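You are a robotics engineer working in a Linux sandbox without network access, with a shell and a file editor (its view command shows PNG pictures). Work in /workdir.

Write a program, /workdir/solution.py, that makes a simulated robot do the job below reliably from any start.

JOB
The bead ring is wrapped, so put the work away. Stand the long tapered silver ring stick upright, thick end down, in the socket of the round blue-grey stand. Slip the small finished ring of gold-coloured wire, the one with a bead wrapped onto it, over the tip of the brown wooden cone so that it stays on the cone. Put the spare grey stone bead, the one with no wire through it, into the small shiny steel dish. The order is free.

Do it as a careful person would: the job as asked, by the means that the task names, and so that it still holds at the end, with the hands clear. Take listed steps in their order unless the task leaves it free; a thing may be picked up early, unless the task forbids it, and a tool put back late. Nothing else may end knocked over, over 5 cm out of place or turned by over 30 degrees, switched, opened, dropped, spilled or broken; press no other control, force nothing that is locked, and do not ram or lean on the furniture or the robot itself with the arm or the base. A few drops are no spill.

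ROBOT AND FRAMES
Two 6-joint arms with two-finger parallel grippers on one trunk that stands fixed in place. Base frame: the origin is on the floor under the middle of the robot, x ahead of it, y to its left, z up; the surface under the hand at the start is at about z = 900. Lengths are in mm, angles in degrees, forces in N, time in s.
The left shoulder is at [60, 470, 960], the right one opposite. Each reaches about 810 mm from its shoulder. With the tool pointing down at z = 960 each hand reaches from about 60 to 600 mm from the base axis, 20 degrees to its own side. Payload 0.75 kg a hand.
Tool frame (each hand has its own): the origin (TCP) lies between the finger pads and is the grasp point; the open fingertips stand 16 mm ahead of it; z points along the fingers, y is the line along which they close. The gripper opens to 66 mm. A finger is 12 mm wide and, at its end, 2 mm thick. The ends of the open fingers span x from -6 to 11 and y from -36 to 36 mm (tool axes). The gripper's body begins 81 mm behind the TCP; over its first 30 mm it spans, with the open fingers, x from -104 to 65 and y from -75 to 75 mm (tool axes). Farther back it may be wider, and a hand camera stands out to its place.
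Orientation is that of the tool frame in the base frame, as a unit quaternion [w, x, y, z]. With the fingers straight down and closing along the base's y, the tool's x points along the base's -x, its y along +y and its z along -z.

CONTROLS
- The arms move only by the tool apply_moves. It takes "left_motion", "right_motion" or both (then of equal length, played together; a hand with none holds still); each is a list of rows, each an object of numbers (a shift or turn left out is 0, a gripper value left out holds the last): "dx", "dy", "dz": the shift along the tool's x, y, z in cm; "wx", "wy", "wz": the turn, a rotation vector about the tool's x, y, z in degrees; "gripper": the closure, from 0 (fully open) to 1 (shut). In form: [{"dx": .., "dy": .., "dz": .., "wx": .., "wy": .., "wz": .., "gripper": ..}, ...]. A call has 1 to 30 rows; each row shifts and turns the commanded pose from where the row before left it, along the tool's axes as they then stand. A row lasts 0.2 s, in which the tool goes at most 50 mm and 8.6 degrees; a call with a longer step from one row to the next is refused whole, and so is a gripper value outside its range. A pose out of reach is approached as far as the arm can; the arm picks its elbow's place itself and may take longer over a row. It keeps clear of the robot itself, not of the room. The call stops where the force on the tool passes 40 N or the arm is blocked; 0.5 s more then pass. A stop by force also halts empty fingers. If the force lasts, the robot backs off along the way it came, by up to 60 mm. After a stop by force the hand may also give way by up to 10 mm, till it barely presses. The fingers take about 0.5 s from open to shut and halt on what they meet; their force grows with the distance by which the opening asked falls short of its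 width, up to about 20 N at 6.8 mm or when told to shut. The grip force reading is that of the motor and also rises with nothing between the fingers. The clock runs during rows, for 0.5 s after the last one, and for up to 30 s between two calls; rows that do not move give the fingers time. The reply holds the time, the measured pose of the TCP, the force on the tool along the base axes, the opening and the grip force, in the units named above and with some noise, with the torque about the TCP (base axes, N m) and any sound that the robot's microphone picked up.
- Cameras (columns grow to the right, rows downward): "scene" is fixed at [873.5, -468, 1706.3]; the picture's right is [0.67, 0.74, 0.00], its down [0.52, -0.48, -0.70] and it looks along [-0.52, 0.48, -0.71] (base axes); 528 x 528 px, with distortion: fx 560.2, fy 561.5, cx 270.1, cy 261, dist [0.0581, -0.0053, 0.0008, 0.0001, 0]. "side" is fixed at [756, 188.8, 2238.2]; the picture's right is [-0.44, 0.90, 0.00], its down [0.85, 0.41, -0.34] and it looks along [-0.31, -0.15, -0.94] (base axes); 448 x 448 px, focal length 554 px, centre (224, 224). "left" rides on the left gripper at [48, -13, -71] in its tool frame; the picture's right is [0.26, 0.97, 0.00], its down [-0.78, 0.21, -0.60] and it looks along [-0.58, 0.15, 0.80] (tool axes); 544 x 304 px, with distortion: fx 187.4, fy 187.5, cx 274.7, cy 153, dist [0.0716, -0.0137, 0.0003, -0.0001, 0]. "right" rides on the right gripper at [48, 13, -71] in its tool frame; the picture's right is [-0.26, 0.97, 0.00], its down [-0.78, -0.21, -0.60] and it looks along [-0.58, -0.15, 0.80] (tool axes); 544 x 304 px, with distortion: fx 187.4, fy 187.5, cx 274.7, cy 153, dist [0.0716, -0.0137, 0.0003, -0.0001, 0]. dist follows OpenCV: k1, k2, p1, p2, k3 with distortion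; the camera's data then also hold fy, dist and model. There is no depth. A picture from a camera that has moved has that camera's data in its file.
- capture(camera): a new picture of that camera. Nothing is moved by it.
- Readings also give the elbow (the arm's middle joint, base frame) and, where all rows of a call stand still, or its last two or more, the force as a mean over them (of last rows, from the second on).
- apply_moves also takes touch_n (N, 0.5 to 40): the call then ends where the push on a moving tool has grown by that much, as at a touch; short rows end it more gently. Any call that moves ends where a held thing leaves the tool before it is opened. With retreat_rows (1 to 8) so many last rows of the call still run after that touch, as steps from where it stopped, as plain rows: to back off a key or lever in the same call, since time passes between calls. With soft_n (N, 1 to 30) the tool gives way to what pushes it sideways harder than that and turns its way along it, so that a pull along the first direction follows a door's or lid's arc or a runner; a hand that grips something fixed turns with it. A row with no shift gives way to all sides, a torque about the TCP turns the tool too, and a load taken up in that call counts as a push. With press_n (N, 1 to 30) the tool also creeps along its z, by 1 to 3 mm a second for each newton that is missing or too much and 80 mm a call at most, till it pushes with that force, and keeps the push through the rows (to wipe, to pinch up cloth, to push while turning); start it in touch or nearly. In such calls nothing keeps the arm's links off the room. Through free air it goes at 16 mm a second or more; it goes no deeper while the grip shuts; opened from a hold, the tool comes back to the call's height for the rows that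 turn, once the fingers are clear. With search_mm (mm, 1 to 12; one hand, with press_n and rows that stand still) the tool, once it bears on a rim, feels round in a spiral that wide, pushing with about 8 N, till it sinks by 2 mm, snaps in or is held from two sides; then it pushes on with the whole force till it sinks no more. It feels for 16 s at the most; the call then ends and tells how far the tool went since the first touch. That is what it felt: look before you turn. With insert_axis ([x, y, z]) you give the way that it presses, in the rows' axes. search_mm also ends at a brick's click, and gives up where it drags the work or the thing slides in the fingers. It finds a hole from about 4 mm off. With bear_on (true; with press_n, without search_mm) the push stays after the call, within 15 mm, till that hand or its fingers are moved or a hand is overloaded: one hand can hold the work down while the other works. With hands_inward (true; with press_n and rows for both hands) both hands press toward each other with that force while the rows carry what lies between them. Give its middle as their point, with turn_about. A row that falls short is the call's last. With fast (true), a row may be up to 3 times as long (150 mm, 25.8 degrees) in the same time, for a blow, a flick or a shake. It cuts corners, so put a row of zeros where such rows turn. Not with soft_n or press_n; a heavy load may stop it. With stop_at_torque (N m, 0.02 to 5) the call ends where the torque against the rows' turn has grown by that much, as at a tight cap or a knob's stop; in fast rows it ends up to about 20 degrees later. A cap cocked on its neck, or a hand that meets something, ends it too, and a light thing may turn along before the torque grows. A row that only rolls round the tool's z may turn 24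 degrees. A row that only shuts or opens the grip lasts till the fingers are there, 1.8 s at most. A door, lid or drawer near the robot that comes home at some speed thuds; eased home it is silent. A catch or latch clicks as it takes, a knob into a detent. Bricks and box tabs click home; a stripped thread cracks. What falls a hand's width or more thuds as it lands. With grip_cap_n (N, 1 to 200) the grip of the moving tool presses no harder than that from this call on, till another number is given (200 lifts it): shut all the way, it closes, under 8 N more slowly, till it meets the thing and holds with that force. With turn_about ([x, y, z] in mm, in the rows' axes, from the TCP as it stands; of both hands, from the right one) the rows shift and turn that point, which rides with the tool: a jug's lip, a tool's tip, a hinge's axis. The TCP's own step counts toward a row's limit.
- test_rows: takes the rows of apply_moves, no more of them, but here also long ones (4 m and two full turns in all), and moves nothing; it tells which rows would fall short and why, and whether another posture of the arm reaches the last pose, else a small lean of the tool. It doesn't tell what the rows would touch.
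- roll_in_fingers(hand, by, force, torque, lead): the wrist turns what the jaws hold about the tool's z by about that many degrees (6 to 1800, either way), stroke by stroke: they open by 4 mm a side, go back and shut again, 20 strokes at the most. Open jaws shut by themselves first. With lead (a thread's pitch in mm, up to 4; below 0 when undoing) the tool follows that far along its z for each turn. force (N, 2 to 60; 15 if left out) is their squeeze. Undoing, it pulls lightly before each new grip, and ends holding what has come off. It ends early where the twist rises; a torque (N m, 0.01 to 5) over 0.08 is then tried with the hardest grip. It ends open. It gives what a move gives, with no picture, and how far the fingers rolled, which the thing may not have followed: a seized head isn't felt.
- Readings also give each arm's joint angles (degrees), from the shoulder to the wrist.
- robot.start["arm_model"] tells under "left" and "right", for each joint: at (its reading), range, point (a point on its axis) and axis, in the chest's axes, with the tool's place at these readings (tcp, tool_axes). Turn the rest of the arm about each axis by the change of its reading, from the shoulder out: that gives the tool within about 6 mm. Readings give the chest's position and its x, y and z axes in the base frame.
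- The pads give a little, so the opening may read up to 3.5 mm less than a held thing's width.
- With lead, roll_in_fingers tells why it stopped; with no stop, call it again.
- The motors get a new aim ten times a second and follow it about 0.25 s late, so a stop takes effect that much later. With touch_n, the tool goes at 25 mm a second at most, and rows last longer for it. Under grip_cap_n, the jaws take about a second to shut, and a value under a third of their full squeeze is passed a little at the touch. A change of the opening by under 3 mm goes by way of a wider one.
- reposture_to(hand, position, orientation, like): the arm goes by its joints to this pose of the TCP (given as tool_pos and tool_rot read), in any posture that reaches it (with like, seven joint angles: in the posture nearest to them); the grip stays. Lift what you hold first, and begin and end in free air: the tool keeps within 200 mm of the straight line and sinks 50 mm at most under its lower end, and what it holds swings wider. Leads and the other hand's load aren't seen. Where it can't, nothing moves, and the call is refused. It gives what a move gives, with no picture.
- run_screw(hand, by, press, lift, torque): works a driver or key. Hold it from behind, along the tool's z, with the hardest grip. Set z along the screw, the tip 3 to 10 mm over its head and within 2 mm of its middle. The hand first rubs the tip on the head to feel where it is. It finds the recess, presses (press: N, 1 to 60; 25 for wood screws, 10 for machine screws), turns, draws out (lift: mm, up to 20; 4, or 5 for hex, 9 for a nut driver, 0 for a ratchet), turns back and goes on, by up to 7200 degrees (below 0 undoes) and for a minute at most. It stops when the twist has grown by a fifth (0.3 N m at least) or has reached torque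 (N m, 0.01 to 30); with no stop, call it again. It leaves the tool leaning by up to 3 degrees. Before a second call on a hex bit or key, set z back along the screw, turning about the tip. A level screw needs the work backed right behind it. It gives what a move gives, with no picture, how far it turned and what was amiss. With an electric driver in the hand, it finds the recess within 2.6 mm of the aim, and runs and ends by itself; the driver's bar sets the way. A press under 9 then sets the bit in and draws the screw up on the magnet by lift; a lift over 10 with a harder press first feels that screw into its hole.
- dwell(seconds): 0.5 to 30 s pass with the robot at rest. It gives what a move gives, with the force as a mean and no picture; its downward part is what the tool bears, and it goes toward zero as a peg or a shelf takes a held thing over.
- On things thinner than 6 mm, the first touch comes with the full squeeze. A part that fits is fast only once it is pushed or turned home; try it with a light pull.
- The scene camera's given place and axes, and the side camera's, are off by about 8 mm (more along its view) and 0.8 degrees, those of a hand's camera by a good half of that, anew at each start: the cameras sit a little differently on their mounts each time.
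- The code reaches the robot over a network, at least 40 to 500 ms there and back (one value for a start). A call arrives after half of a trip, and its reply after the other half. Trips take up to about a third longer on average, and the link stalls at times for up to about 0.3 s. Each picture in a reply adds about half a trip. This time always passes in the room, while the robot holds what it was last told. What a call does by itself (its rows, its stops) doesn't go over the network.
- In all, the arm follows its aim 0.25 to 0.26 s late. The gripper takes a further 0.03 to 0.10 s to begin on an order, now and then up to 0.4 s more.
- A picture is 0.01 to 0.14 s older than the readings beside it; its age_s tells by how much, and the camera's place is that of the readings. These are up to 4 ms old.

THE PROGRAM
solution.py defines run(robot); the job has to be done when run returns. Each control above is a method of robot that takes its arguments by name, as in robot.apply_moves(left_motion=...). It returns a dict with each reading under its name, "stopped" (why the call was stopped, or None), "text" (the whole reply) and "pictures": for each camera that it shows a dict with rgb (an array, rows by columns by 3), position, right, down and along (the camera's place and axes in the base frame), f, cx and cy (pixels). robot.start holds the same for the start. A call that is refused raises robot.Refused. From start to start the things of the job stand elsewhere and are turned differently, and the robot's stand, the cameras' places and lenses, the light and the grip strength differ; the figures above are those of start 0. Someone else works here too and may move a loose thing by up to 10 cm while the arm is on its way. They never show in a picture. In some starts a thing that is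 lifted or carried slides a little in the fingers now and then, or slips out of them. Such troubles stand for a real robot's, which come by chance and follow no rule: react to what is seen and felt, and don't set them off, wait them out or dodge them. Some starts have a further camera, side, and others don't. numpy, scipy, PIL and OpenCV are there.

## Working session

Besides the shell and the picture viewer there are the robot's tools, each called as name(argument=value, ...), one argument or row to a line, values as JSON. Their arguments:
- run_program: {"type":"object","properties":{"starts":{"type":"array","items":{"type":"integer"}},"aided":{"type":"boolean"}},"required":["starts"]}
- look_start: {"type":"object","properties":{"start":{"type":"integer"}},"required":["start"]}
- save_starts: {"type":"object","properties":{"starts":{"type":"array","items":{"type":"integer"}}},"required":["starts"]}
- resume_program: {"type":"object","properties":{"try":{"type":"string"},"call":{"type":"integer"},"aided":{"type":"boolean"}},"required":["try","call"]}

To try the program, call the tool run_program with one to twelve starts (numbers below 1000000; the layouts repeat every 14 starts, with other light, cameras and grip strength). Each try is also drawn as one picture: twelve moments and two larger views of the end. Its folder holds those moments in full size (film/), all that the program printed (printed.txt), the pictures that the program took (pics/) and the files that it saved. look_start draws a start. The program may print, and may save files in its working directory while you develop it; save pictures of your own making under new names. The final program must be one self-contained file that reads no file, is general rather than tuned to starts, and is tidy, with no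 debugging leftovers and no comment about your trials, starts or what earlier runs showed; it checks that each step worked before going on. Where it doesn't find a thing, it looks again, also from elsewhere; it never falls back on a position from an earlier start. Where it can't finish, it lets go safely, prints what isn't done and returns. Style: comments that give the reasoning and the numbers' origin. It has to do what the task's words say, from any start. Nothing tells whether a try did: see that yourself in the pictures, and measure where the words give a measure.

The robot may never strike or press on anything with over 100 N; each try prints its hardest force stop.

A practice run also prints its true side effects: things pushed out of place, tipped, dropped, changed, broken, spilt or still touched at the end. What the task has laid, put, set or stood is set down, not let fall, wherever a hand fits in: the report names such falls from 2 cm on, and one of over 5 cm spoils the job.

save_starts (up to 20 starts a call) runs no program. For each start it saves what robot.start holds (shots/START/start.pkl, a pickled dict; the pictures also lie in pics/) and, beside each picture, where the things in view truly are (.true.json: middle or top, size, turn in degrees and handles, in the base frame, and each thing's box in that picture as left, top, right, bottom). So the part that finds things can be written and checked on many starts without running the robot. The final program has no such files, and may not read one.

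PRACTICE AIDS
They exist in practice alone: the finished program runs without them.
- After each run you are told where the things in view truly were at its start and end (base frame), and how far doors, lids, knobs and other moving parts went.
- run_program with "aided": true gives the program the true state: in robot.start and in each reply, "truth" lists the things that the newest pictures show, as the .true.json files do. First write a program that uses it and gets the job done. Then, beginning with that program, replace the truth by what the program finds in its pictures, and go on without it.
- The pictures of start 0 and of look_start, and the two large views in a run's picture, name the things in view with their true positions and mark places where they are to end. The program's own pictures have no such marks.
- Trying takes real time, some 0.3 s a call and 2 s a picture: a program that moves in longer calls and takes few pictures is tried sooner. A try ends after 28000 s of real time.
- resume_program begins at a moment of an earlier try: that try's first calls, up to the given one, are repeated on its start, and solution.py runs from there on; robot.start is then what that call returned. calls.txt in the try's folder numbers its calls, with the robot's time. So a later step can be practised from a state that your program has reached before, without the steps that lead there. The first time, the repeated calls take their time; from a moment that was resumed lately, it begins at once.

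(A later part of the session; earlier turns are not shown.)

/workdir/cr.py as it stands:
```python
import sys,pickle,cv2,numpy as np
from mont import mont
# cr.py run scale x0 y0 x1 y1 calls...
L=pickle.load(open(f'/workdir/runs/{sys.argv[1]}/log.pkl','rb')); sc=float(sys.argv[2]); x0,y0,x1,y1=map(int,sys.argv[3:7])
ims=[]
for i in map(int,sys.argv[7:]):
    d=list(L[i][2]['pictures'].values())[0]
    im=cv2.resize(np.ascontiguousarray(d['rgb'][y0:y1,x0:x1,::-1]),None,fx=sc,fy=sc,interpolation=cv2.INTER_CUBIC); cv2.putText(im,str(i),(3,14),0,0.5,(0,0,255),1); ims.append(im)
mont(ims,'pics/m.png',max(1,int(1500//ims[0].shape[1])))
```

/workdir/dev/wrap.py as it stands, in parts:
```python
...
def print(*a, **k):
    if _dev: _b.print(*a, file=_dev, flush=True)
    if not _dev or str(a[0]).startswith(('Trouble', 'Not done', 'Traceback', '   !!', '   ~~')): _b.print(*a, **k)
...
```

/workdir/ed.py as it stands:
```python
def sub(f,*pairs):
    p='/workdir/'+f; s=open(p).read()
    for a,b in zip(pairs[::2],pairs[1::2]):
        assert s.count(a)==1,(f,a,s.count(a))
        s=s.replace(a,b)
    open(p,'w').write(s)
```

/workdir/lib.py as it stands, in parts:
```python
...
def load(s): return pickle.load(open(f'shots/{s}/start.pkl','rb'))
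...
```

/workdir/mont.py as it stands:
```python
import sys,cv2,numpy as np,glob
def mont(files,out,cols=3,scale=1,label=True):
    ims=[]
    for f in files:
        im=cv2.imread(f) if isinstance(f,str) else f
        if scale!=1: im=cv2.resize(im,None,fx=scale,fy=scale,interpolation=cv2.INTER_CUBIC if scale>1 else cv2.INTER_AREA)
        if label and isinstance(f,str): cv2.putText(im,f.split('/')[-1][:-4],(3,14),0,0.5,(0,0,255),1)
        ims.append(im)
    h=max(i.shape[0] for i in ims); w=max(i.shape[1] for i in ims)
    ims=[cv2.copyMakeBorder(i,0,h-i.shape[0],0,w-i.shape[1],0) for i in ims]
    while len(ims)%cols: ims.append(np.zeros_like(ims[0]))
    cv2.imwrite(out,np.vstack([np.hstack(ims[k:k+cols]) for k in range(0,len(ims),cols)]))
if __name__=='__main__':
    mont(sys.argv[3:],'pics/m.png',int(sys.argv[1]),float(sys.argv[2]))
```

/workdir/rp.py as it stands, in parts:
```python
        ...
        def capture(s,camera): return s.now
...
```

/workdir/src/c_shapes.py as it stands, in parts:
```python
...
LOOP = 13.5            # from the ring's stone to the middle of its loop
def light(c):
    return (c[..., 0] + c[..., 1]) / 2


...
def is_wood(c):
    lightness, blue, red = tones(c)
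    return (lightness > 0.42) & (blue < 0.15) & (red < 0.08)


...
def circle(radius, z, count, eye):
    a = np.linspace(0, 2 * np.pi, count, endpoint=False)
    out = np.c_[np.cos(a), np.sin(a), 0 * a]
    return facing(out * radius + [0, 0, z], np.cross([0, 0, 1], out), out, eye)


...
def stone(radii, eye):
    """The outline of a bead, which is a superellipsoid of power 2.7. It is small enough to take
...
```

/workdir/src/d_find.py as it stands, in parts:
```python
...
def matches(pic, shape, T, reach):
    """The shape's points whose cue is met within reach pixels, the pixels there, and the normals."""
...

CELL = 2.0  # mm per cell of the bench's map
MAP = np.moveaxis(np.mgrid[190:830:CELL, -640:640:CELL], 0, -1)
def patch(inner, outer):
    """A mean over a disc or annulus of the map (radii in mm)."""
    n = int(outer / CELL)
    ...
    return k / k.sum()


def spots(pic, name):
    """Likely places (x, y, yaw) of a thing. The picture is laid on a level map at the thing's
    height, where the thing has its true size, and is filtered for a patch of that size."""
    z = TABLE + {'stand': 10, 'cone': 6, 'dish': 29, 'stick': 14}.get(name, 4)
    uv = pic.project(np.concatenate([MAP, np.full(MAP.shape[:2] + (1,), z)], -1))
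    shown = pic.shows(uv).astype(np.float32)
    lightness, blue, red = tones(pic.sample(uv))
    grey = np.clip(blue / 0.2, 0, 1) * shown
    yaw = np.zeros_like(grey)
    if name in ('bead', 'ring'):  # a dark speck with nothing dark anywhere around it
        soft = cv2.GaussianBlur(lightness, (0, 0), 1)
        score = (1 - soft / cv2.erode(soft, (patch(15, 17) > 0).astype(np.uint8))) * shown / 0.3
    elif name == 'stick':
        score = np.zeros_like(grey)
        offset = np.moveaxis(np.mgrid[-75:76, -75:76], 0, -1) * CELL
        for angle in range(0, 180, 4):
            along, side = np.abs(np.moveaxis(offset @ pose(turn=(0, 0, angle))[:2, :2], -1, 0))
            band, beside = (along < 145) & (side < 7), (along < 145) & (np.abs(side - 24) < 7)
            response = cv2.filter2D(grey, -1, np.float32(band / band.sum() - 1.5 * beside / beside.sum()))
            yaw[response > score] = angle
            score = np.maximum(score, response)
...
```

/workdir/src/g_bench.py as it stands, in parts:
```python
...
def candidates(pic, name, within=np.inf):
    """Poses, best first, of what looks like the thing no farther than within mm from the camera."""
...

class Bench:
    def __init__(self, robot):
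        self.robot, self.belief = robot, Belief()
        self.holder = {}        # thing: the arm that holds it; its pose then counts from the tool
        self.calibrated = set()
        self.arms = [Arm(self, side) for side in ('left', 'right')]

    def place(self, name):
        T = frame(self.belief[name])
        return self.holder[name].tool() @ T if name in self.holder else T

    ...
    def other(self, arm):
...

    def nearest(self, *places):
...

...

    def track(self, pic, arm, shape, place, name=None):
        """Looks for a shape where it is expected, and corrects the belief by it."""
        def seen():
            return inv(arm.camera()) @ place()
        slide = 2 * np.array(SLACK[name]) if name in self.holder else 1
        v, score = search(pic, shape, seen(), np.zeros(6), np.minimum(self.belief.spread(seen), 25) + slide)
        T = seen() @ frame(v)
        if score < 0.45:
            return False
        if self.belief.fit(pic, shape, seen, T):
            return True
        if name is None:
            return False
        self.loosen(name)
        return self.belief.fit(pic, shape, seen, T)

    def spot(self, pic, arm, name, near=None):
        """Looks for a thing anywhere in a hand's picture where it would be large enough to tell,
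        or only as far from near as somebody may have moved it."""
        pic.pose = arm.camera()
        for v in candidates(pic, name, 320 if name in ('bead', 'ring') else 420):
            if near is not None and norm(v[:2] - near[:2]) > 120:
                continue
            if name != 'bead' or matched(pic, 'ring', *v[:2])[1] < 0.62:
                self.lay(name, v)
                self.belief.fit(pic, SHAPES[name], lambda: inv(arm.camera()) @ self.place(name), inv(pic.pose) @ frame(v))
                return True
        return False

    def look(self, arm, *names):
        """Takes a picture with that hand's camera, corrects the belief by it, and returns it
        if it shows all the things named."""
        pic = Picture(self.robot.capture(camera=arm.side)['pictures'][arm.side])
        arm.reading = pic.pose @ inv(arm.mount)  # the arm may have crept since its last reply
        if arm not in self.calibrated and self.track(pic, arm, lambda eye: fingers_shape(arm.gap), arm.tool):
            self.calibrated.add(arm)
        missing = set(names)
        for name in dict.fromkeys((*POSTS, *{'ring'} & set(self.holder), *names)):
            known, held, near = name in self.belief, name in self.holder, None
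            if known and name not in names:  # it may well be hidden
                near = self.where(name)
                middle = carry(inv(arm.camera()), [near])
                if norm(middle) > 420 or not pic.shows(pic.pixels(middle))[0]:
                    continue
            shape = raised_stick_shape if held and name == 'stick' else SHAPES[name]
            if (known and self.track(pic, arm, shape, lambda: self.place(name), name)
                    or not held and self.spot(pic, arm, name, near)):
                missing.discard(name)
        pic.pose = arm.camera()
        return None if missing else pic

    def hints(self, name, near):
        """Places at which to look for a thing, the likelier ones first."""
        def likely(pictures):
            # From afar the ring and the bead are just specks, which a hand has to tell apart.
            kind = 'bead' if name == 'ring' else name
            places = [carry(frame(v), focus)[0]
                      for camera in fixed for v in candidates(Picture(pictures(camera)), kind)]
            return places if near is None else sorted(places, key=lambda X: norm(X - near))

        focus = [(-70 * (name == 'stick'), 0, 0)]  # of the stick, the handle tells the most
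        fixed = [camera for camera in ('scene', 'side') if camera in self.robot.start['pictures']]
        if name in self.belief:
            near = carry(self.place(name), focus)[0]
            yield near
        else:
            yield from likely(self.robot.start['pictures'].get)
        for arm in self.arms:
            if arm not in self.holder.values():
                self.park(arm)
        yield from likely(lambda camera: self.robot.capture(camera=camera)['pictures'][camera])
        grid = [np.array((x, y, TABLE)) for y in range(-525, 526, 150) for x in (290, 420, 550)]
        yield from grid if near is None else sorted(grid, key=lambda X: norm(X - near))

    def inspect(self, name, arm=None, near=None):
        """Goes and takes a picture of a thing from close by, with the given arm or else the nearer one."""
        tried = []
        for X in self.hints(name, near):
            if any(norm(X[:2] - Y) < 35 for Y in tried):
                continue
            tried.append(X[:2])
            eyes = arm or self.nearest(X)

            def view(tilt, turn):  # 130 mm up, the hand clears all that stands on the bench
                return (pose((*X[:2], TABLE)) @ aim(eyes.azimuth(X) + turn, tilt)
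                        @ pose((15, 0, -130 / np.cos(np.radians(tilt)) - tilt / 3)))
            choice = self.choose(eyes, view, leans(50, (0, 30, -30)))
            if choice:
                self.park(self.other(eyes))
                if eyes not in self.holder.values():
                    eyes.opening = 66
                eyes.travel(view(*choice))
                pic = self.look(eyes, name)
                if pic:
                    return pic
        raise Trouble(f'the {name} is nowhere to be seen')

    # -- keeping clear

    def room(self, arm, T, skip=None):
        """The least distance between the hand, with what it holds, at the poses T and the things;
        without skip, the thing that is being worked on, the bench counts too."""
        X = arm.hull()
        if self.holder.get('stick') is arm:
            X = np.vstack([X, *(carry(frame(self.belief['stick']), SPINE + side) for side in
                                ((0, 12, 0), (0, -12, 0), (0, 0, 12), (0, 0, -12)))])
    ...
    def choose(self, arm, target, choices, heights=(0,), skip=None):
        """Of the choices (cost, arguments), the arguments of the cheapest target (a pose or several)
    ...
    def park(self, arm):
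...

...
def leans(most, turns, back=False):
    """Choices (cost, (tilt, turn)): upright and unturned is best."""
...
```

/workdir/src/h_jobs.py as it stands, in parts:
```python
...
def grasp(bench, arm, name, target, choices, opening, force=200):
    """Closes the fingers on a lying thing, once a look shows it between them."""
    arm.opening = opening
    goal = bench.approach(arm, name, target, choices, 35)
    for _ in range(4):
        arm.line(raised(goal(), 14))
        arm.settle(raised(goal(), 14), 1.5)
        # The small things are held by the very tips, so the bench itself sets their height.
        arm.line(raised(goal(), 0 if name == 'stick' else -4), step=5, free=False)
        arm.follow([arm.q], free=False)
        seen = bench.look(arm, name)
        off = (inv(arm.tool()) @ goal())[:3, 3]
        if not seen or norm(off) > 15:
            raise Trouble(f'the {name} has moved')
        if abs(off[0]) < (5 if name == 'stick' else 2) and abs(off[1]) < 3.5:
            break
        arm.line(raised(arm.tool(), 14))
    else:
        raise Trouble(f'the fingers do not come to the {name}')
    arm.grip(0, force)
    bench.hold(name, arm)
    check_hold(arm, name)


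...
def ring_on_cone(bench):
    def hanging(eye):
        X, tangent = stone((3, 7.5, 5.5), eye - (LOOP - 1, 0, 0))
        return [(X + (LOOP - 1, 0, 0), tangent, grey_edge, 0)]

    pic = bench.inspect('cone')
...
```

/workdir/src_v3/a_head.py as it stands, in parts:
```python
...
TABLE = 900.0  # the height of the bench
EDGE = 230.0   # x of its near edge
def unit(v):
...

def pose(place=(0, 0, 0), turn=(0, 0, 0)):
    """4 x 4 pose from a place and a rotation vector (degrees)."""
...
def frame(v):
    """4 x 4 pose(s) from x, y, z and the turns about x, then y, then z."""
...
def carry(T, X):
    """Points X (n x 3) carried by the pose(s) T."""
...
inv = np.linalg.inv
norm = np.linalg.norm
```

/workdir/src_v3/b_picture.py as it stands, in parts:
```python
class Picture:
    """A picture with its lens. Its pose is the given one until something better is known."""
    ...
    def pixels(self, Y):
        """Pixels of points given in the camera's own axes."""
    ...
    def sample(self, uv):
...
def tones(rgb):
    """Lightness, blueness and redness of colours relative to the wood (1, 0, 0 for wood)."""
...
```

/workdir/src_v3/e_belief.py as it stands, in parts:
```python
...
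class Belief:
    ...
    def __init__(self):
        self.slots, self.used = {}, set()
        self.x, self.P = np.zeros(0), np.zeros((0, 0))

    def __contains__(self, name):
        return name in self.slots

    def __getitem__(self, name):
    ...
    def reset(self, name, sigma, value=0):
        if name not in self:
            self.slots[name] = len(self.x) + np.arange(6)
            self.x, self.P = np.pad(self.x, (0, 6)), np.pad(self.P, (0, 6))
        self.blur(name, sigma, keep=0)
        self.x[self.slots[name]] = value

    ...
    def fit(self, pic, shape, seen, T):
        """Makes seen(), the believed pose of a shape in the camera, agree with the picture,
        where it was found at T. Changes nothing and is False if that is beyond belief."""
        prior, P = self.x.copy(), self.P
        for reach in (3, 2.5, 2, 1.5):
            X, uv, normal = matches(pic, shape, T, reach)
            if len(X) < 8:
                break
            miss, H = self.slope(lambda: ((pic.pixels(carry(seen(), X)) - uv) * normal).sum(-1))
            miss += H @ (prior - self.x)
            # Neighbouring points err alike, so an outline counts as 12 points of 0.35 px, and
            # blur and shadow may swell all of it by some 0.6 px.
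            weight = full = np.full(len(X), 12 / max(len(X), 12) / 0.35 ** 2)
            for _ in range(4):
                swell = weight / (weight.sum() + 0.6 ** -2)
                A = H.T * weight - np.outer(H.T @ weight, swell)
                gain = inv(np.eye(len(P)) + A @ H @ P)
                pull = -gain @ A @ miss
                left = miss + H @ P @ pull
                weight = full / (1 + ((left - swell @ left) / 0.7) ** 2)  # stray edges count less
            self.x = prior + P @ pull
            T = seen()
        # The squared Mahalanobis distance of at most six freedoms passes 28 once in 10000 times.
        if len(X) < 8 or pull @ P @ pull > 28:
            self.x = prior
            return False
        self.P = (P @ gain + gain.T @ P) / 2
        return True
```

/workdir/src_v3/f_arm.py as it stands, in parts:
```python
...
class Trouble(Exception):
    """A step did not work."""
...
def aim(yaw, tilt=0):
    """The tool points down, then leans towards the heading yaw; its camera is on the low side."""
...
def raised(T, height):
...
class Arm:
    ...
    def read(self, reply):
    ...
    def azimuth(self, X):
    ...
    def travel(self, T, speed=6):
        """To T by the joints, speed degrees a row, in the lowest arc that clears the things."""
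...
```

View /workdir/pics/m.png

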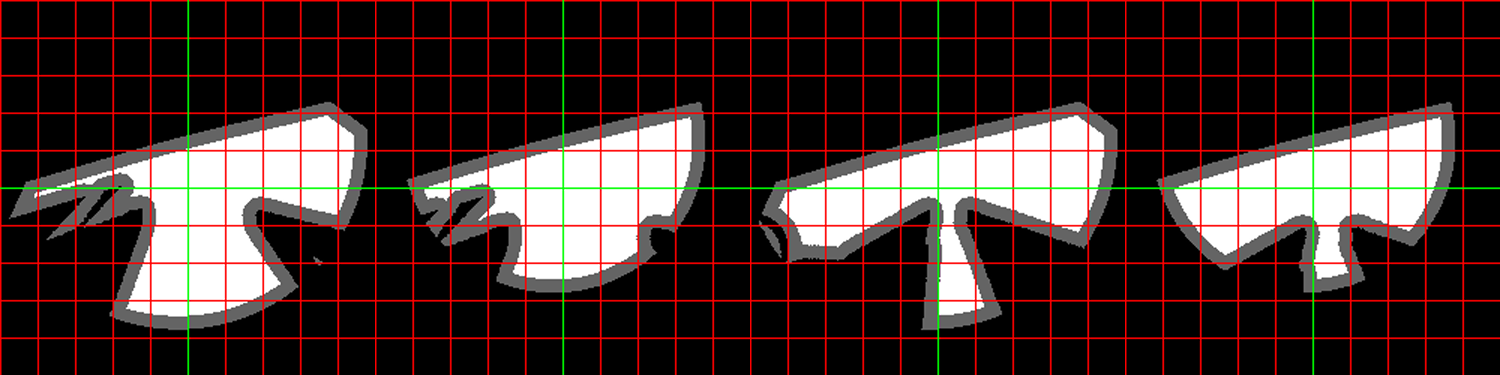

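```bash
cd /workdir; python3 - <<'E'
from ed import sub
s=open('src/g_bench.py').read()
a=s.index('    def hints(self'); b=s.index('    # -- keeping clear')
s=s[:a]+'''    def hints(self, name, near):
        """Places at which to look for a thing, the likelier ones first."""
        def ordered(places):
            return places if near is None else sorted(places, key=lambda X: norm(X - near[:2]))

        def likely(pictures):
            pics = [Picture(pictures(camera)) for camera in ('scene', 'side') if camera in start]
            if name in SMALL:  # from afar the ring and the bead are just specks
                return ordered([spot[:2] for pic in pics for spot in spots(pic, name)])
            return ordered([focus(name, frame(v)) for pic in pics for v in candidates(pic, name)])

        start = self.robot.start['pictures']
        if name in self.belief:
            near = focus(name, self.place(name))
            yield near
        else:
            yield from likely(start.get)
        for arm in self.arms:
            if arm not in self.holder.values():
                self.park(arm)
        yield from likely(lambda camera: self.robot.capture(camera=camera)['pictures'][camera])
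        if name not in self.swept:  # between the fingers, a hand's camera sees a strip 120 mm wide
            yield from ordered([np.array((x, y)) for y in range(-500, 501, 100) for x in range(250, 551, 100)])
            self.swept.add(name)

    def view(self, name, X, arm):
        """Takes a close picture of the place X, and returns it if it shows the thing."""
        def over(tilt, turn):  # 130 mm up, the hand clears all that stands on the bench
            return (pose((*X, TABLE)) @ aim(arm.azimuth(X) + turn, tilt)
                    @ pose((15, 0, -130 / np.cos(np.radians(tilt)) - tilt / 3)))

        choice = self.choose(arm, over, leans(50, (0, 30, -30)))
        if choice is None:
            return None
        self.park(self.other(arm))
        if arm not in self.holder.values():
            arm.opening = 66
        arm.travel(over(*choice))
        return self.look(arm, name)

    def inspect(self, name, arm=None, near=None):
        """Searches for a thing, with the given arm or else the nearer one, and returns a close
        picture of it. What shows off to the side has to stand a second look from straight above."""
        tried = []
        for X in self.hints(name, near):
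            while all(norm(X - Y) > 35 for Y in tried):
                tried.append(X)
                pic = self.view(name, X, arm or self.nearest(X))
                if pic:
                    X = focus(name, self.place(name))
                    if norm(X - tried[-1]) < 45:
                        return pic
            self.belief.known.discard(name)
        raise Trouble(f'the {name} is nowhere to be seen')

'''+s[b:]
open('src/g_bench.py','w').write(s)
sub('src/g_bench.py','''class Bench:
''','''def focus(name, T):
    """The x and y at which to look at a thing with the pose T; of the stick, the handle tells the most."""
    return carry(T, [(-70 * (name == 'stick'), 0, 0)])[0, :2]


class Bench:
''','''        self.calibrated = set()
''','''        self.calibrated = set()  # the arms whose camera has seen their own fingertips
        self.swept = set()      # the things for which the whole bench has been searched in vain
''',
'''320 if name in ('bead', 'ring') else 420):
            if near is not None and norm(v[:2] - near[:2]) > 120:''','''320 if name in SMALL else 420):
            if v[0] < EDGE - 15 or near is not None and norm(v[:2] - near[:2]) > 120:''',
'''    def track(self, pic, arm, shape, place, name=None):
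        """Looks for a shape where it is expected, and corrects the belief by it."""
''','''    def track(self, pic, arm, shape, place, name=None, needed=True):
        """Looks for a shape where it is expected, and corrects the belief by it. The outline of
        a half hidden thing may catch on a finger's edge, so it is used only if needed."""
''','''        if score < 0.45:
            return False
''','''        if score < (0.45 if needed else 0.65):
            return score >= 0.45
''',
'''            if (known and self.track(pic, arm, shape, lambda: self.place(name), name)
''','''            if (known and self.track(pic, arm, shape, lambda: self.place(name), name, held or name in names)
''')
sub('src/e_belief.py','''        self.slots, self.used = {}, set()''','''        self.slots, self.known, self.used = {}, set(), set()''',
'''        return name in self.slots
''','''        return name in self.known
''','''        if name not in self:
''','''        self.known.add(name)
        if name not in self.slots:
''',
'''        prior, P = self.x.copy(), self.P
''','''        prior, P, found = self.x.copy(), self.P, len(matches(pic, shape, T, 1.5)[0])
''',
'''        if len(X) < 8 or pull @ P @ pull > 28:
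''','''        # If the belief has dragged the outline off what was found, it has lost many of its points.
        if len(X) < max(8, 0.75 * found) or pull @ P @ pull > 28:
''')
sub('src/d_find.py','''CELL = 2.0 ''','''SMALL = ('bead', 'ring')
CELL = 2.0 ''',
'''    lightness, blue, red = tones(pic.sample(uv))
''','''    colours = pic.sample(uv)
    lightness, blue, red = tones(colours)
''',
'''    if name in ('bead', 'ring'):  # a dark speck with nothing dark anywhere around it
        soft = cv2.GaussianBlur(lightness, (0, 0), 1)
        score = (1 - soft / cv2.erode(soft, (patch(15, 17) > 0).astype(np.uint8))) * shown / 0.3
''','''    if name in SMALL:  # a dark speck with nothing as dark around it, and mostly bare wood
        soft = cv2.GaussianBlur(lightness, (0, 0), 1)
        score = (1 - soft / cv2.erode(soft, (patch(15, 17) > 0).astype(np.uint8))) / 0.3
        score *= cv2.filter2D(is_wood(colours) * shown, -1, patch(15, 20)) > 0.7
''')
sub('src/h_jobs.py','''        if abs(off[0]) < (5 if name == 'stick' else 2) and abs(off[1]) < 3.5:''',
'''        if (np.abs(off) < ((5, 3.5, 6) if name == 'stick' else (2, 3.5, 3.5))).all():''')
E
cat > t26.py <<'E'
exec(open('rp.py').read().split("if __name__")[0])
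finds=_finds
def bright(i,o,u): return (light(o)-np.maximum(light(i),light(u)))/0.1
def loop(eye):
    X,t=circle(9.9,0,36,eye); f=unit(X[:,:2])@unit(eye[:2])>0.3
    return [(X[f],t[f],bright,0.7)]
for f in sorted(glob.glob('/tmp/01[0-3]_start*.pkl')):
    L=pickle.load(open(f,'rb')); neg=[];pos=[]; on=False; was=False
    for d in L:
        P=d['places']
        if 'ring' in d['holder'] and P['ring'][2,3]>940: was=True
        if d['holder'] or d['tool'][2,3]<1015 or 'cone' not in P: continue
        pic=Picture(d['data']); pic.pose=d['cam']
        Y=carry(inv(pic.pose),[P['cone'][:3,3]])
        if not(norm(Y)<250 and norm(pic.pixels(Y)[0]-(275,85))<50): continue
        v,sc=finds(pic,loop,raised(pose(P['cone'][:3,3]),42),(1.5,1.5,8,10,10,0))
        (pos if was else neg).append(f'{sc:.2f}({v[2]:.0f})')
    print(f[5:-4],'pos',*pos[:4],'neg',*neg[:4])
E
timeout 500 python3 t26.py | head -40; grep -h "GRIP (0, \(6\|10\))" runs/01[23]*/dev.txt | sed 's/.*tip=//' | awk '{print $NF}' | tr -d ']' | sort -n | tr '\n' ' '
```

```text
010_start0 pos 0.12(1) neg 0.01(2)
010_start1 pos 0.62(-4) neg 0.03(9) 0.11(6)
011_start10 pos neg -0.03(-1) -0.02(-2)
011_start13 pos 0.44(-9) neg -0.13(5)
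011_start3 pos 0.25(-8) neg -0.10(-2)
011_start4 pos 0.05(-7) neg -0.05(-2)
011_start6 pos 0.45(2) neg -0.03(-1)
011_start7 pos neg 0.02(-6)
011_start8 pos 0.53(-4) neg 0.04(-2)
011_start9 pos 0.53(-2) neg 0.01(-1)
012_start10 pos 0.56(0) neg -0.02(-4)
012_start11 pos 0.39(-5) neg 0.03(7)
012_start12 pos 0.39(2) neg -0.03(-4) 0.02(-0)
012_start2 pos 0.36(-9) neg
012_start5 pos 0.40(-5) neg 0.02(2)
012_start7 pos 0.34(-9) neg -0.00(-4)
013_start11 pos 0.60(-3) neg 0.03(8)
013_start14 pos 0.05(-8) neg -0.03(-1)
013_start15 pos 0.73(-2) 0.74(-0) 0.68(-2) 0.78(-2) neg
013_start16 pos 0.38(2) neg 0.03(-3) 0.01(-6)
013_start17 pos 0.15(-3) 0.23(-3) 0.30(-9) 0.03(-6) neg 0.03(-1)
013_start18 pos 0.51(-8) neg
013_start19 pos 0.34(-8) neg -0.05(-4)
013_start20 pos 0.71(1) neg -0.02(-2)
013_start21 pos 0.48(-1) neg -0.01(-2)
013_start23 pos 0.55(-9) 0.47(-7) neg 0.05(8)
013_start24 pos 0.37(-5) neg -0.05(9)
     895.8 898.4 898.8 898.9 899.3 899.3 899.5 899.7 899.8 899.8 899.9 899.9 899.9 900.1 900.2 900.2 900.3 900.5 900.5 900.6 900.6 900.6 900.7 900.7 900.7 900.8 900.9 900.9 901.3 901.4 901.4 901.6 901.6 901.8 905.8 
```

```bash
cd /workdir; python3 - <<'E'
s=open('t26.py').read()
s=s.replace("        (pos if was else neg).append(f'{sc:.2f}({v[2]:.0f})')","""        v,s2=finds(pic,hanging,raised(pose(P['cone'][:3,3]),38),(1.5,1.5,6,0,0,180))
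        (pos if was else neg).append(f'{sc:.2f}+{s2:.2f}')""").replace("for f in sorted","""def hanging(eye):
    X, tangent = stone((3, 7.5, 5.5), eye - (LOOP - 1, 0, 0))
    return [(X + (LOOP - 1, 0, 0), tangent, grey_edge, 0)]
for f in sorted""")
open('t26.py','w').write(s)
E
timeout 500 python3 t26.py | head -40; python3 cr.py 013_start17 5 230 50 330 150 78 80 222;  cp pics/m.png /tmp/a.png; python3 cr.py 013_start14 5 230 50 330 150 $(grep -B1 FINDS runs/013_start14/dev.txt | grep cone | grep -v stick | awk '{print $2}'); python3 mont.py 1 1 /tmp/a.png pics/m.png
```

```text
010_start0 pos 0.12+0.60 neg 0.01+0.21
010_start1 pos 0.62+0.60 neg 0.03+0.00 0.11+0.03
011_start10 pos neg -0.03+0.13 -0.02+0.12
011_start13 pos 0.44+0.63 neg -0.13+0.11
011_start3 pos 0.25+0.64 neg -0.10+0.20
011_start4 pos 0.05+0.59 neg -0.05+0.11
011_start6 pos 0.45+0.61 neg -0.03+0.09
011_start7 pos neg 0.02+0.05
011_start8 pos 0.53+0.55 neg 0.04+-0.20
011_start9 pos 0.53+0.58 neg 0.01+0.17
012_start10 pos 0.56+0.65 neg -0.02+0.14
012_start11 pos 0.39+0.65 neg 0.03+0.08
012_start12 pos 0.39+0.73 neg -0.03+0.19 0.02+0.09
012_start2 pos 0.36+0.49 neg
012_start5 pos 0.40+0.55 neg 0.02+-0.07
012_start7 pos 0.34+0.58 neg -0.00+0.11
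013_start11 pos 0.60+0.72 neg 0.03+0.07
013_start14 pos 0.05+0.55 neg -0.03+0.09
013_start15 pos 0.73+0.12 0.74+0.05 0.68+0.11 0.78+0.10 neg
013_start16 pos 0.38+0.53 neg 0.03+0.25 0.01+0.24
013_start17 pos 0.15+0.35 0.23+0.41 0.30+0.37 0.03+0.37 neg 0.03+-0.00
013_start18 pos 0.51+0.70 neg
013_start19 pos 0.34+0.46 neg -0.05+0.01
013_start20 pos 0.71+0.72 neg -0.02+-0.08
013_start21 pos 0.48+0.71 neg -0.01+0.11
013_start23 pos 0.55+0.56 0.47+0.51 neg 0.05+0.08
013_start24 pos 0.37+0.63 neg -0.05+0.13
```

View /workdir/pics/m.png

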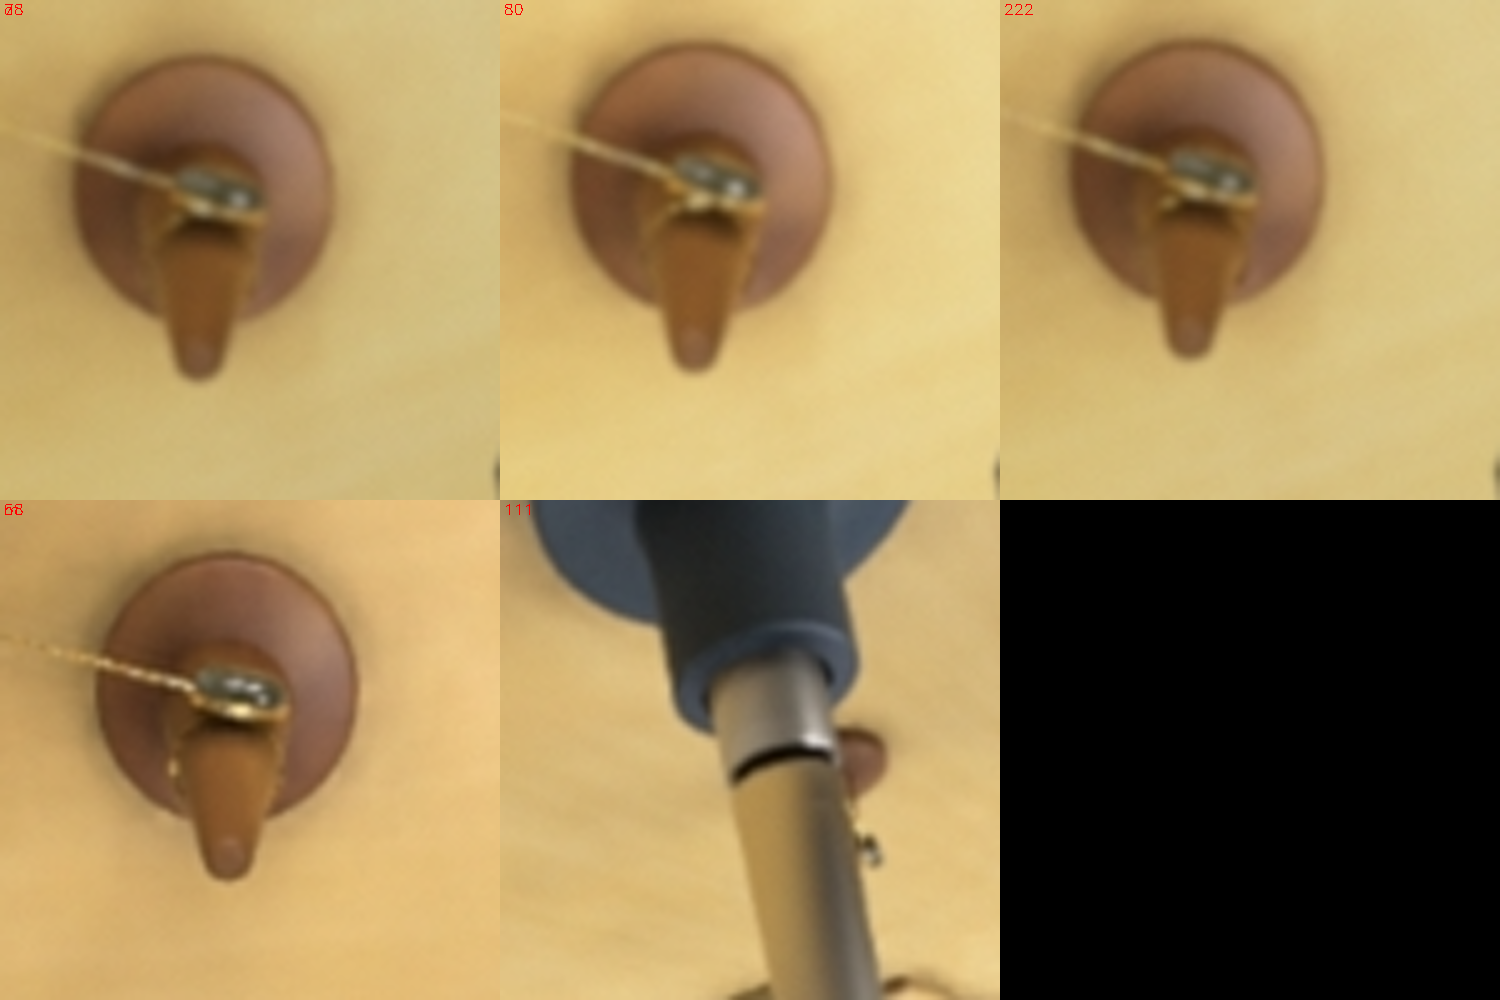

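```bash
cd /workdir && ls && wc -l src/*.py && cat build.sh && cat src/a_head.py src/b_picture.py src/c_shapes.py
```

```text
D1.pkl
R_009_start0.pkl
R_009_start1.pkl
S.pkl
__pycache__
an1.py
an2.py
an3.py
an4.py
an5.py
an6.py
build.sh
co.py
cr.py
crop.py
dev
dv.sh
ed.py
fit3.pkl
lib.py
mont.py
pics
rp.py
runs
shots
solution.py
src
src_v1
src_v2
src_v3
start0
t1.py
t10.py
t11.py
t12.py
t13.py
t14.py
t15.py
t16.py
t17.py
t18.py
t19.py
t2.py
t20.py
t21.py
t22.py
t23.py
t24.py
t25.py
t26.py
t3.py
t4.py
t5.py
t6.py
t7.py
t8.py
t9.py
   56 src/a_head.py
   65 src/b_picture.py
  181 src/c_shapes.py
  109 src/d_find.py
   80 src/e_belief.py
  187 src/f_arm.py
  262 src/g_bench.py
  375 src/h_jobs.py
 1315 total
#!/bin/bash
# build.sh dev|final
cd /workdir
cat src/[a-z]_*.py > solution.py
[ "$1" = final ] || cat dev/wrap.py >> solution.py
python3 -m py_compile solution.py && wc -l solution.py
import cv2
import numpy as np
from scipy.ndimage import maximum_filter1d
from scipy.spatial.transform import Rotation

TABLE = 900.0  # the height of the bench
EDGE = 230.0   # x of its near edge


def unit(v):
    return v / np.linalg.norm(v, axis=-1, keepdims=True)


def pose(place=(0, 0, 0), turn=(0, 0, 0)):
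    """4 x 4 pose from a place and a rotation vector (degrees)."""
    T = np.eye(4)
    T[:3, :3] = cv2.Rodrigues(np.radians(np.array(turn, float)))[0]
    T[:3, 3] = place
    return T


def frame(v):
    """4 x 4 pose(s) from x, y, z and the turns about x, then y, then z."""
    v = np.asarray(v, float)
    T = np.zeros(v.shape[:-1] + (4, 4))
    T[..., :3, :3] = Rotation.from_euler('xyz', v[..., 3:], degrees=True).as_matrix()
    T[..., :3, 3] = v[..., :3]
    T[..., 3, 3] = 1
    return T


def numbers(T):
    """The inverse of frame()."""
    return np.r_[T[:3, 3], Rotation.from_matrix(T[:3, :3]).as_euler('xyz', degrees=True)]


def turn_of(T):
    return Rotation.from_matrix(T[:3, :3]).as_rotvec(degrees=True)


def carry(T, X):
    """Points X (n x 3) carried by the pose(s) T."""
    return np.asarray(X, float) @ T[..., :3, :3].swapaxes(-1, -2) + T[..., None, :3, 3]


def heading(yaw):
    return np.array([np.cos(np.radians(yaw)), np.sin(np.radians(yaw)), 0])


def wrap(angle):
    return (angle + 180) % 360 - 180


inv = np.linalg.inv
norm = np.linalg.norm


class Picture:
    """A picture with its lens. Its pose is the given one until something better is known."""

    def __init__(self, data):
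        axes = np.array([data['right'], data['down'], data['along']]).T
        self.pose = pose(data['position'], Rotation.from_matrix(axes).as_rotvec(degrees=True))
        self.f = np.array([data['f'], data.get('fy', data['f'])])
        self.centre = np.array([data['cx'], data['cy']]) - 0.5  # pixel 0 spans 0 to 1
        self.dist = np.array(data.get('dist', np.zeros(5)), float)
        rgb = np.asarray(data['rgb'], np.float32) + 4  # keeps ratios calm in black parts
        self.size = np.array(rgb.shape[1::-1])
        # All colours are taken relative to the wood, which cancels exposure and colour cast.
        # The wood is the median of the yellower half of what lies on the bench.
        grid = np.mgrid[:self.size[0]:4, :self.size[1]:4].reshape(2, -1).T
        seen = rgb[grid[:, 1], grid[:, 0]][on_bench(self.on_plane(grid, TABLE))]
        seen = seen if len(seen) > 50 else rgb.reshape(-1, 3)
        yellow = seen[:, 1] - seen[:, 2]
        self.wood = np.median(seen[yellow >= np.percentile(yellow, 50)], axis=0)
        self.rgb = cv2.GaussianBlur(rgb / self.wood, (0, 0), 0.6)

    def bend(self, x, y):
        k1, k2, p1, p2, k3 = self.dist
        r2 = np.minimum(x * x + y * y, 3.5)  # the polynomial folds back beyond the corners
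        k = r2 * (k1 + r2 * (k2 + r2 * k3))
        return x * k + 2 * p1 * x * y + p2 * (r2 + 2 * x * x), y * k + p1 * (r2 + 2 * y * y) + 2 * p2 * x * y

    def pixels(self, Y):
        """Pixels of points given in the camera's own axes."""
        depth = np.maximum(Y[..., 2], 1e-3)
        x, y = Y[..., 0] / depth, Y[..., 1] / depth
        dx, dy = self.bend(x, y)
        return np.stack([x + dx, y + dy], -1) * self.f + self.centre

    def project(self, X):
        return self.pixels(carry(inv(self.pose), np.atleast_2d(X)))

    def on_plane(self, uv, z):
        """Where the pixels' rays meet the level plane at height z; far off if they don't."""
        x0, y0 = x, y = np.moveaxis((np.asarray(uv, float) - self.centre) / self.f, -1, 0)
        for _ in range(6):
            dx, dy = self.bend(x, y)
            x, y = x0 - dx, y0 - dy
        ray = np.stack([x, y, np.ones_like(x)], -1) @ self.pose[:3, :3].T
        return self.pose[:3, 3] + ray * ((z - self.pose[2, 3]) / np.minimum(ray[..., 2:], -1e-3))

    def shows(self, uv, margin=2):
        return ((uv >= margin) & (uv <= self.size - 1 - margin)).all(-1)

    def sample(self, uv):
        at = np.clip(uv, -9, 9999).astype(np.float32).reshape(-1, uv.shape[-2], 2)
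        out = cv2.remap(self.rgb, at, None, cv2.INTER_LINEAR, borderMode=cv2.BORDER_REPLICATE)
        return out.reshape(uv.shape[:-1] + (3,))


def on_bench(X):
    """The part of the bench that the arms reach (810 mm from shoulders at x = 60)."""
    return (X[..., 0] > 190) & (X[..., 0] < 830) & (np.abs(X[..., 1]) < 640)


def tones(rgb):
    """Lightness, blueness and redness of colours relative to the wood (1, 0, 0 for wood)."""
    r, g, b = np.moveaxis(rgb, -1, 0)
    return (r + g) / 2, (b - g) / (b + g), (r - g) / (r + g)



# ---------------------------------------------------------------- what the things look like
# A shape, seen from a given eye point, is a list of curves (points, tangents, cue, half width
# in mm). Tangents run so that tangent x line of sight points out of the thing. A cue rates the
# colours inside, on and outside the curve; 1 is a clear match. Sizes are in mm, measured from
# close pictures; profiles list radius and height.

BALANCE = 110.0  # from the stick's thick end to its centre of mass, by its volume: its origin
STAND = np.array([(45, 0), (45, 10.1), (22, 15), (20.8, 17), (20.8, 58.6), (18.5, 60)])
RIM, FLOOR = 60, 12    # the heights of the mouth and the floor of its socket
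CONE = np.array([(27, 0), (27, 6.1), (13.5, 8), (3.5, 76.2), (1.5, 77.6)])
STICK = np.array([(11.3, 0), (12.5, 1.2), (12.5, 69), (11.8, 73), (5.6, 290)]) - (0, BALANCE)
GROOVE = 71 - BALANCE  # the dark groove, 3 mm wide, behind the stick's handle
LOOP = 13.5            # from the ring's stone to the middle of its loop


def light(c):
    return (c[..., 0] + c[..., 1]) / 2


def yellow(c):
    """0.5 for the wood and 0 for any grey, so that highlights don't show."""
    return c[..., 0] - c[..., 2] / 2


def is_wood(c):
    lightness, blue, red = tones(c)
    return (lightness > 0.42) & (blue < 0.15) & (red < 0.08)


def dark_edge(inner, on, outer):
    """In green, even the brown cone is darker than the wood."""
    return (outer[..., 1] - inner[..., 1]) / 0.2


def shade_edge(inner, on, outer):
    """A fifth darker than its surroundings, whatever they are."""
    return (1 - light(inner) / light(outer)) / 0.2


def grey_edge(inner, on, outer):
    """Bare wood counts against it; a black finger that hides it counts as nothing."""
    return (0.9 * yellow(outer) - yellow(inner)) / 0.08


def any_edge(inner, on, outer):
    return norm(outer - inner, axis=-1) / 0.15


def wire_line(inner, on, outer):
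    return norm(on - (inner + outer) / 2, axis=-1) / 0.1


def dark_line(inner, on, outer):
    return (np.minimum(light(inner), light(outer)) - light(on)) / 0.1


def facing(X, tangent, outward, eye):
    side = np.sign((np.cross(tangent, X - eye) * outward).sum(-1, keepdims=True))
    return X, tangent * np.where(side == 0, 1, side)


def circle(radius, z, count, eye):
    a = np.linspace(0, 2 * np.pi, count, endpoint=False)
    out = np.c_[np.cos(a), np.sin(a), 0 * a]
    return facing(out * radius + [0, 0, z], np.cross([0, 0, 1], out), out, eye)


def flank(profile, i, angle, step, eye):
    """The straight line at that angle on the i-th section of a turned solid."""
    out = np.array([np.cos(angle), np.sin(angle), 0])
    a, b = (out * r + [0, 0, z] for r, z in profile[i:i + 2])
    count = max(1, int((b - a)[2] / step))
    share = (np.arange(count)[:, None] + 0.5) / count
    return facing(a + share * (b - a), np.tile(unit(b - a), (count, 1)), out, eye)


def joined(curves):
    return [np.concatenate(part) for part in zip(*curves)]


def silhouette(profile, eye, step=3.5):
    """The outline of a solid turned about z, with points about step mm apart."""
    curves = [circle(r, z, max(12, int(6.3 * r / step)), eye) for r, z in profile]
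    slopes = np.diff(profile[:, 0]) / np.diff(profile[:, 1])
    at_eye = profile[:-1, 0] + slopes * (eye[2] - profile[:-1, 1])  # each section's radius there
    for i, c in enumerate(at_eye / max(norm(eye[:2]), 1e-6)):
        if abs(c) < 1:
            curves += [flank(profile, i, np.arctan2(eye[1], eye[0]) + s * np.arccos(c), step, eye)
                       for s in (1, -1)]
    X, tangent = joined(curves)
    # A point is on the outline if the ray that passes just outside it misses every section.
    d = X + 0.02 * step * unit(np.cross(tangent, X - eye)) - eye
    hit = np.zeros(len(X), bool)
    for i, (slope, r) in enumerate(zip(slopes, at_eye)):
        a = d[:, 0] ** 2 + d[:, 1] ** 2 - (slope * d[:, 2]) ** 2
        b = d[:, :2] @ eye[:2] - r * slope * d[:, 2]
        near, far = np.sort((profile[i:i + 2, 1:] - eye[2]) / (d[:, 2] + 1e-9), axis=0)
        for t in (near, far, np.clip(-b / (a + 1e-12), near, far)):
            hit |= (t > 0) & (a * t * t + 2 * b * t + eye[:2] @ eye[:2] < r * r)
    return X[~hit], tangent[~hit]


def stone(radii, eye):
    """The outline of a bead, which is a superellipsoid of power 2.7. It is small enough to take
    the rays as parallel: each point is the farthest one in a direction square to them."""
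    sight, dual = unit(-eye), 2.7 / 1.7
    side = unit(np.cross(sight, (0.3, 0.5, 0.8)))
    a = np.linspace(0, 2 * np.pi, 40, endpoint=False)[:, None]
    out = np.cos(a) * side + np.sin(a) * np.cross(sight, side)
    share = np.abs(out * radii) / norm(out * radii, dual, axis=1, keepdims=True)
    return np.sign(out) * radii * share ** (dual - 1), np.cross(sight, out)


def stand_shape(eye):
    return [(*silhouette(STAND, eye), dark_edge, 0)]


def socket_shape(eye):
    return [(*circle(13.5, RIM, 32, eye), shade_edge, 0)]


def cone_shape(eye):
    return [(*silhouette(CONE, eye), dark_edge, 0)]


def dish_shape(eye):
    """The outer wall mirrors the wood and the inside the room, so only the rim stands out."""
    return [(*circle(42, 29, 72, eye), grey_edge, 0)]


def bead_shape(eye, cue=grey_edge):
    return [(*stone((7.5, 5.5, 3), eye), cue, 0)]


def ring_shape(eye):
    """The origin is in the ring's stone, which stands on edge; the loop lies towards -x."""
    loop = np.array([-LOOP, 0, 0])
    X, tangent = circle(9.9, 0, 40, eye - loop)
    free = X[:, 0] < 7
    B, along = stone((3, 7.5, 5.5), eye)
    outer = np.cross(along, unit(B - eye))[:, 0] > -0.3
    return [(X[free] + loop, tangent[free], wire_line, 0.7), (B[outer], along[outer], grey_edge, 0)]


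def near_arc(radius, z, eye):
    """The third of a circle round the stick that faces the eye."""
    X, tangent = circle(radius, z, 36, eye)
    front = unit(X[:, :2]) @ unit(eye[:2]) > 0.5
    return facing(X[front], tangent[front], np.array([0, 0, -1]), eye)


def along_x(curves):
    """Turns a solid's z axis into the x axis, along which the stick runs."""
    return [(np.roll(X, 1, 1), np.roll(tangent, 1, 1), *rest) for X, tangent, *rest in curves]


def lying_stick_shape(eye):
    """The stick's sides mirror the wood, so what shows is the grey band between the two lines
    where it mirrors the horizon, half way from the eye's direction. The band's square end and
    the groove tell the thick end."""
    eye = np.roll(eye, -1)
    angle, across = np.arctan2(eye[1], eye[0]), np.cross(unit(eye * [1, 1, 0]), [0, 0, 1])
    band = joined(facing(*flank(STICK, i, (angle + horizon) / 2, step, eye), across * side, eye)
                  for i, step in ((1, 5), (3, 9)) for horizon, side in ((0, 1), (np.pi, -1)))
    end = [part[np.abs(near_arc(1, 0, eye)[0] @ across) < 0.6] for part in near_arc(12.5, -BALANCE, eye)]
    return along_x([(*band, grey_edge, 1.5), (*end, grey_edge, 1.5), (*near_arc(11.5, GROOVE, eye), dark_line, 1.5)])


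def raised_stick_shape(eye):
    eye = np.roll(eye, -1)
    return along_x([(*silhouette(STICK, eye), any_edge, 0), (*near_arc(11.5, GROOVE, eye), dark_line, 1.5)])


def fingers_shape(gap):
    """The three edges of each fingertip that a hand's own camera sees, in the tool frame."""
    edges = np.array([((-10, 2.3, -8.4), (-2.1, 0.25, 14.6)), ((-0.4, 0.15, 16.4), (6.6, 0.2, 16.5)),
                      ((8.9, 1.8, 14.7), (12.4, 7.0, 0.7))]) + (0, gap / 2, 0)
    return [(*joined((np.linspace(a, b, 10) * (1, s, 1), np.tile(unit(b - a) * (s, 1, s), (10, 1)))
                     for s in (1, -1) for a, b in edges), dark_edge, 0)]
```

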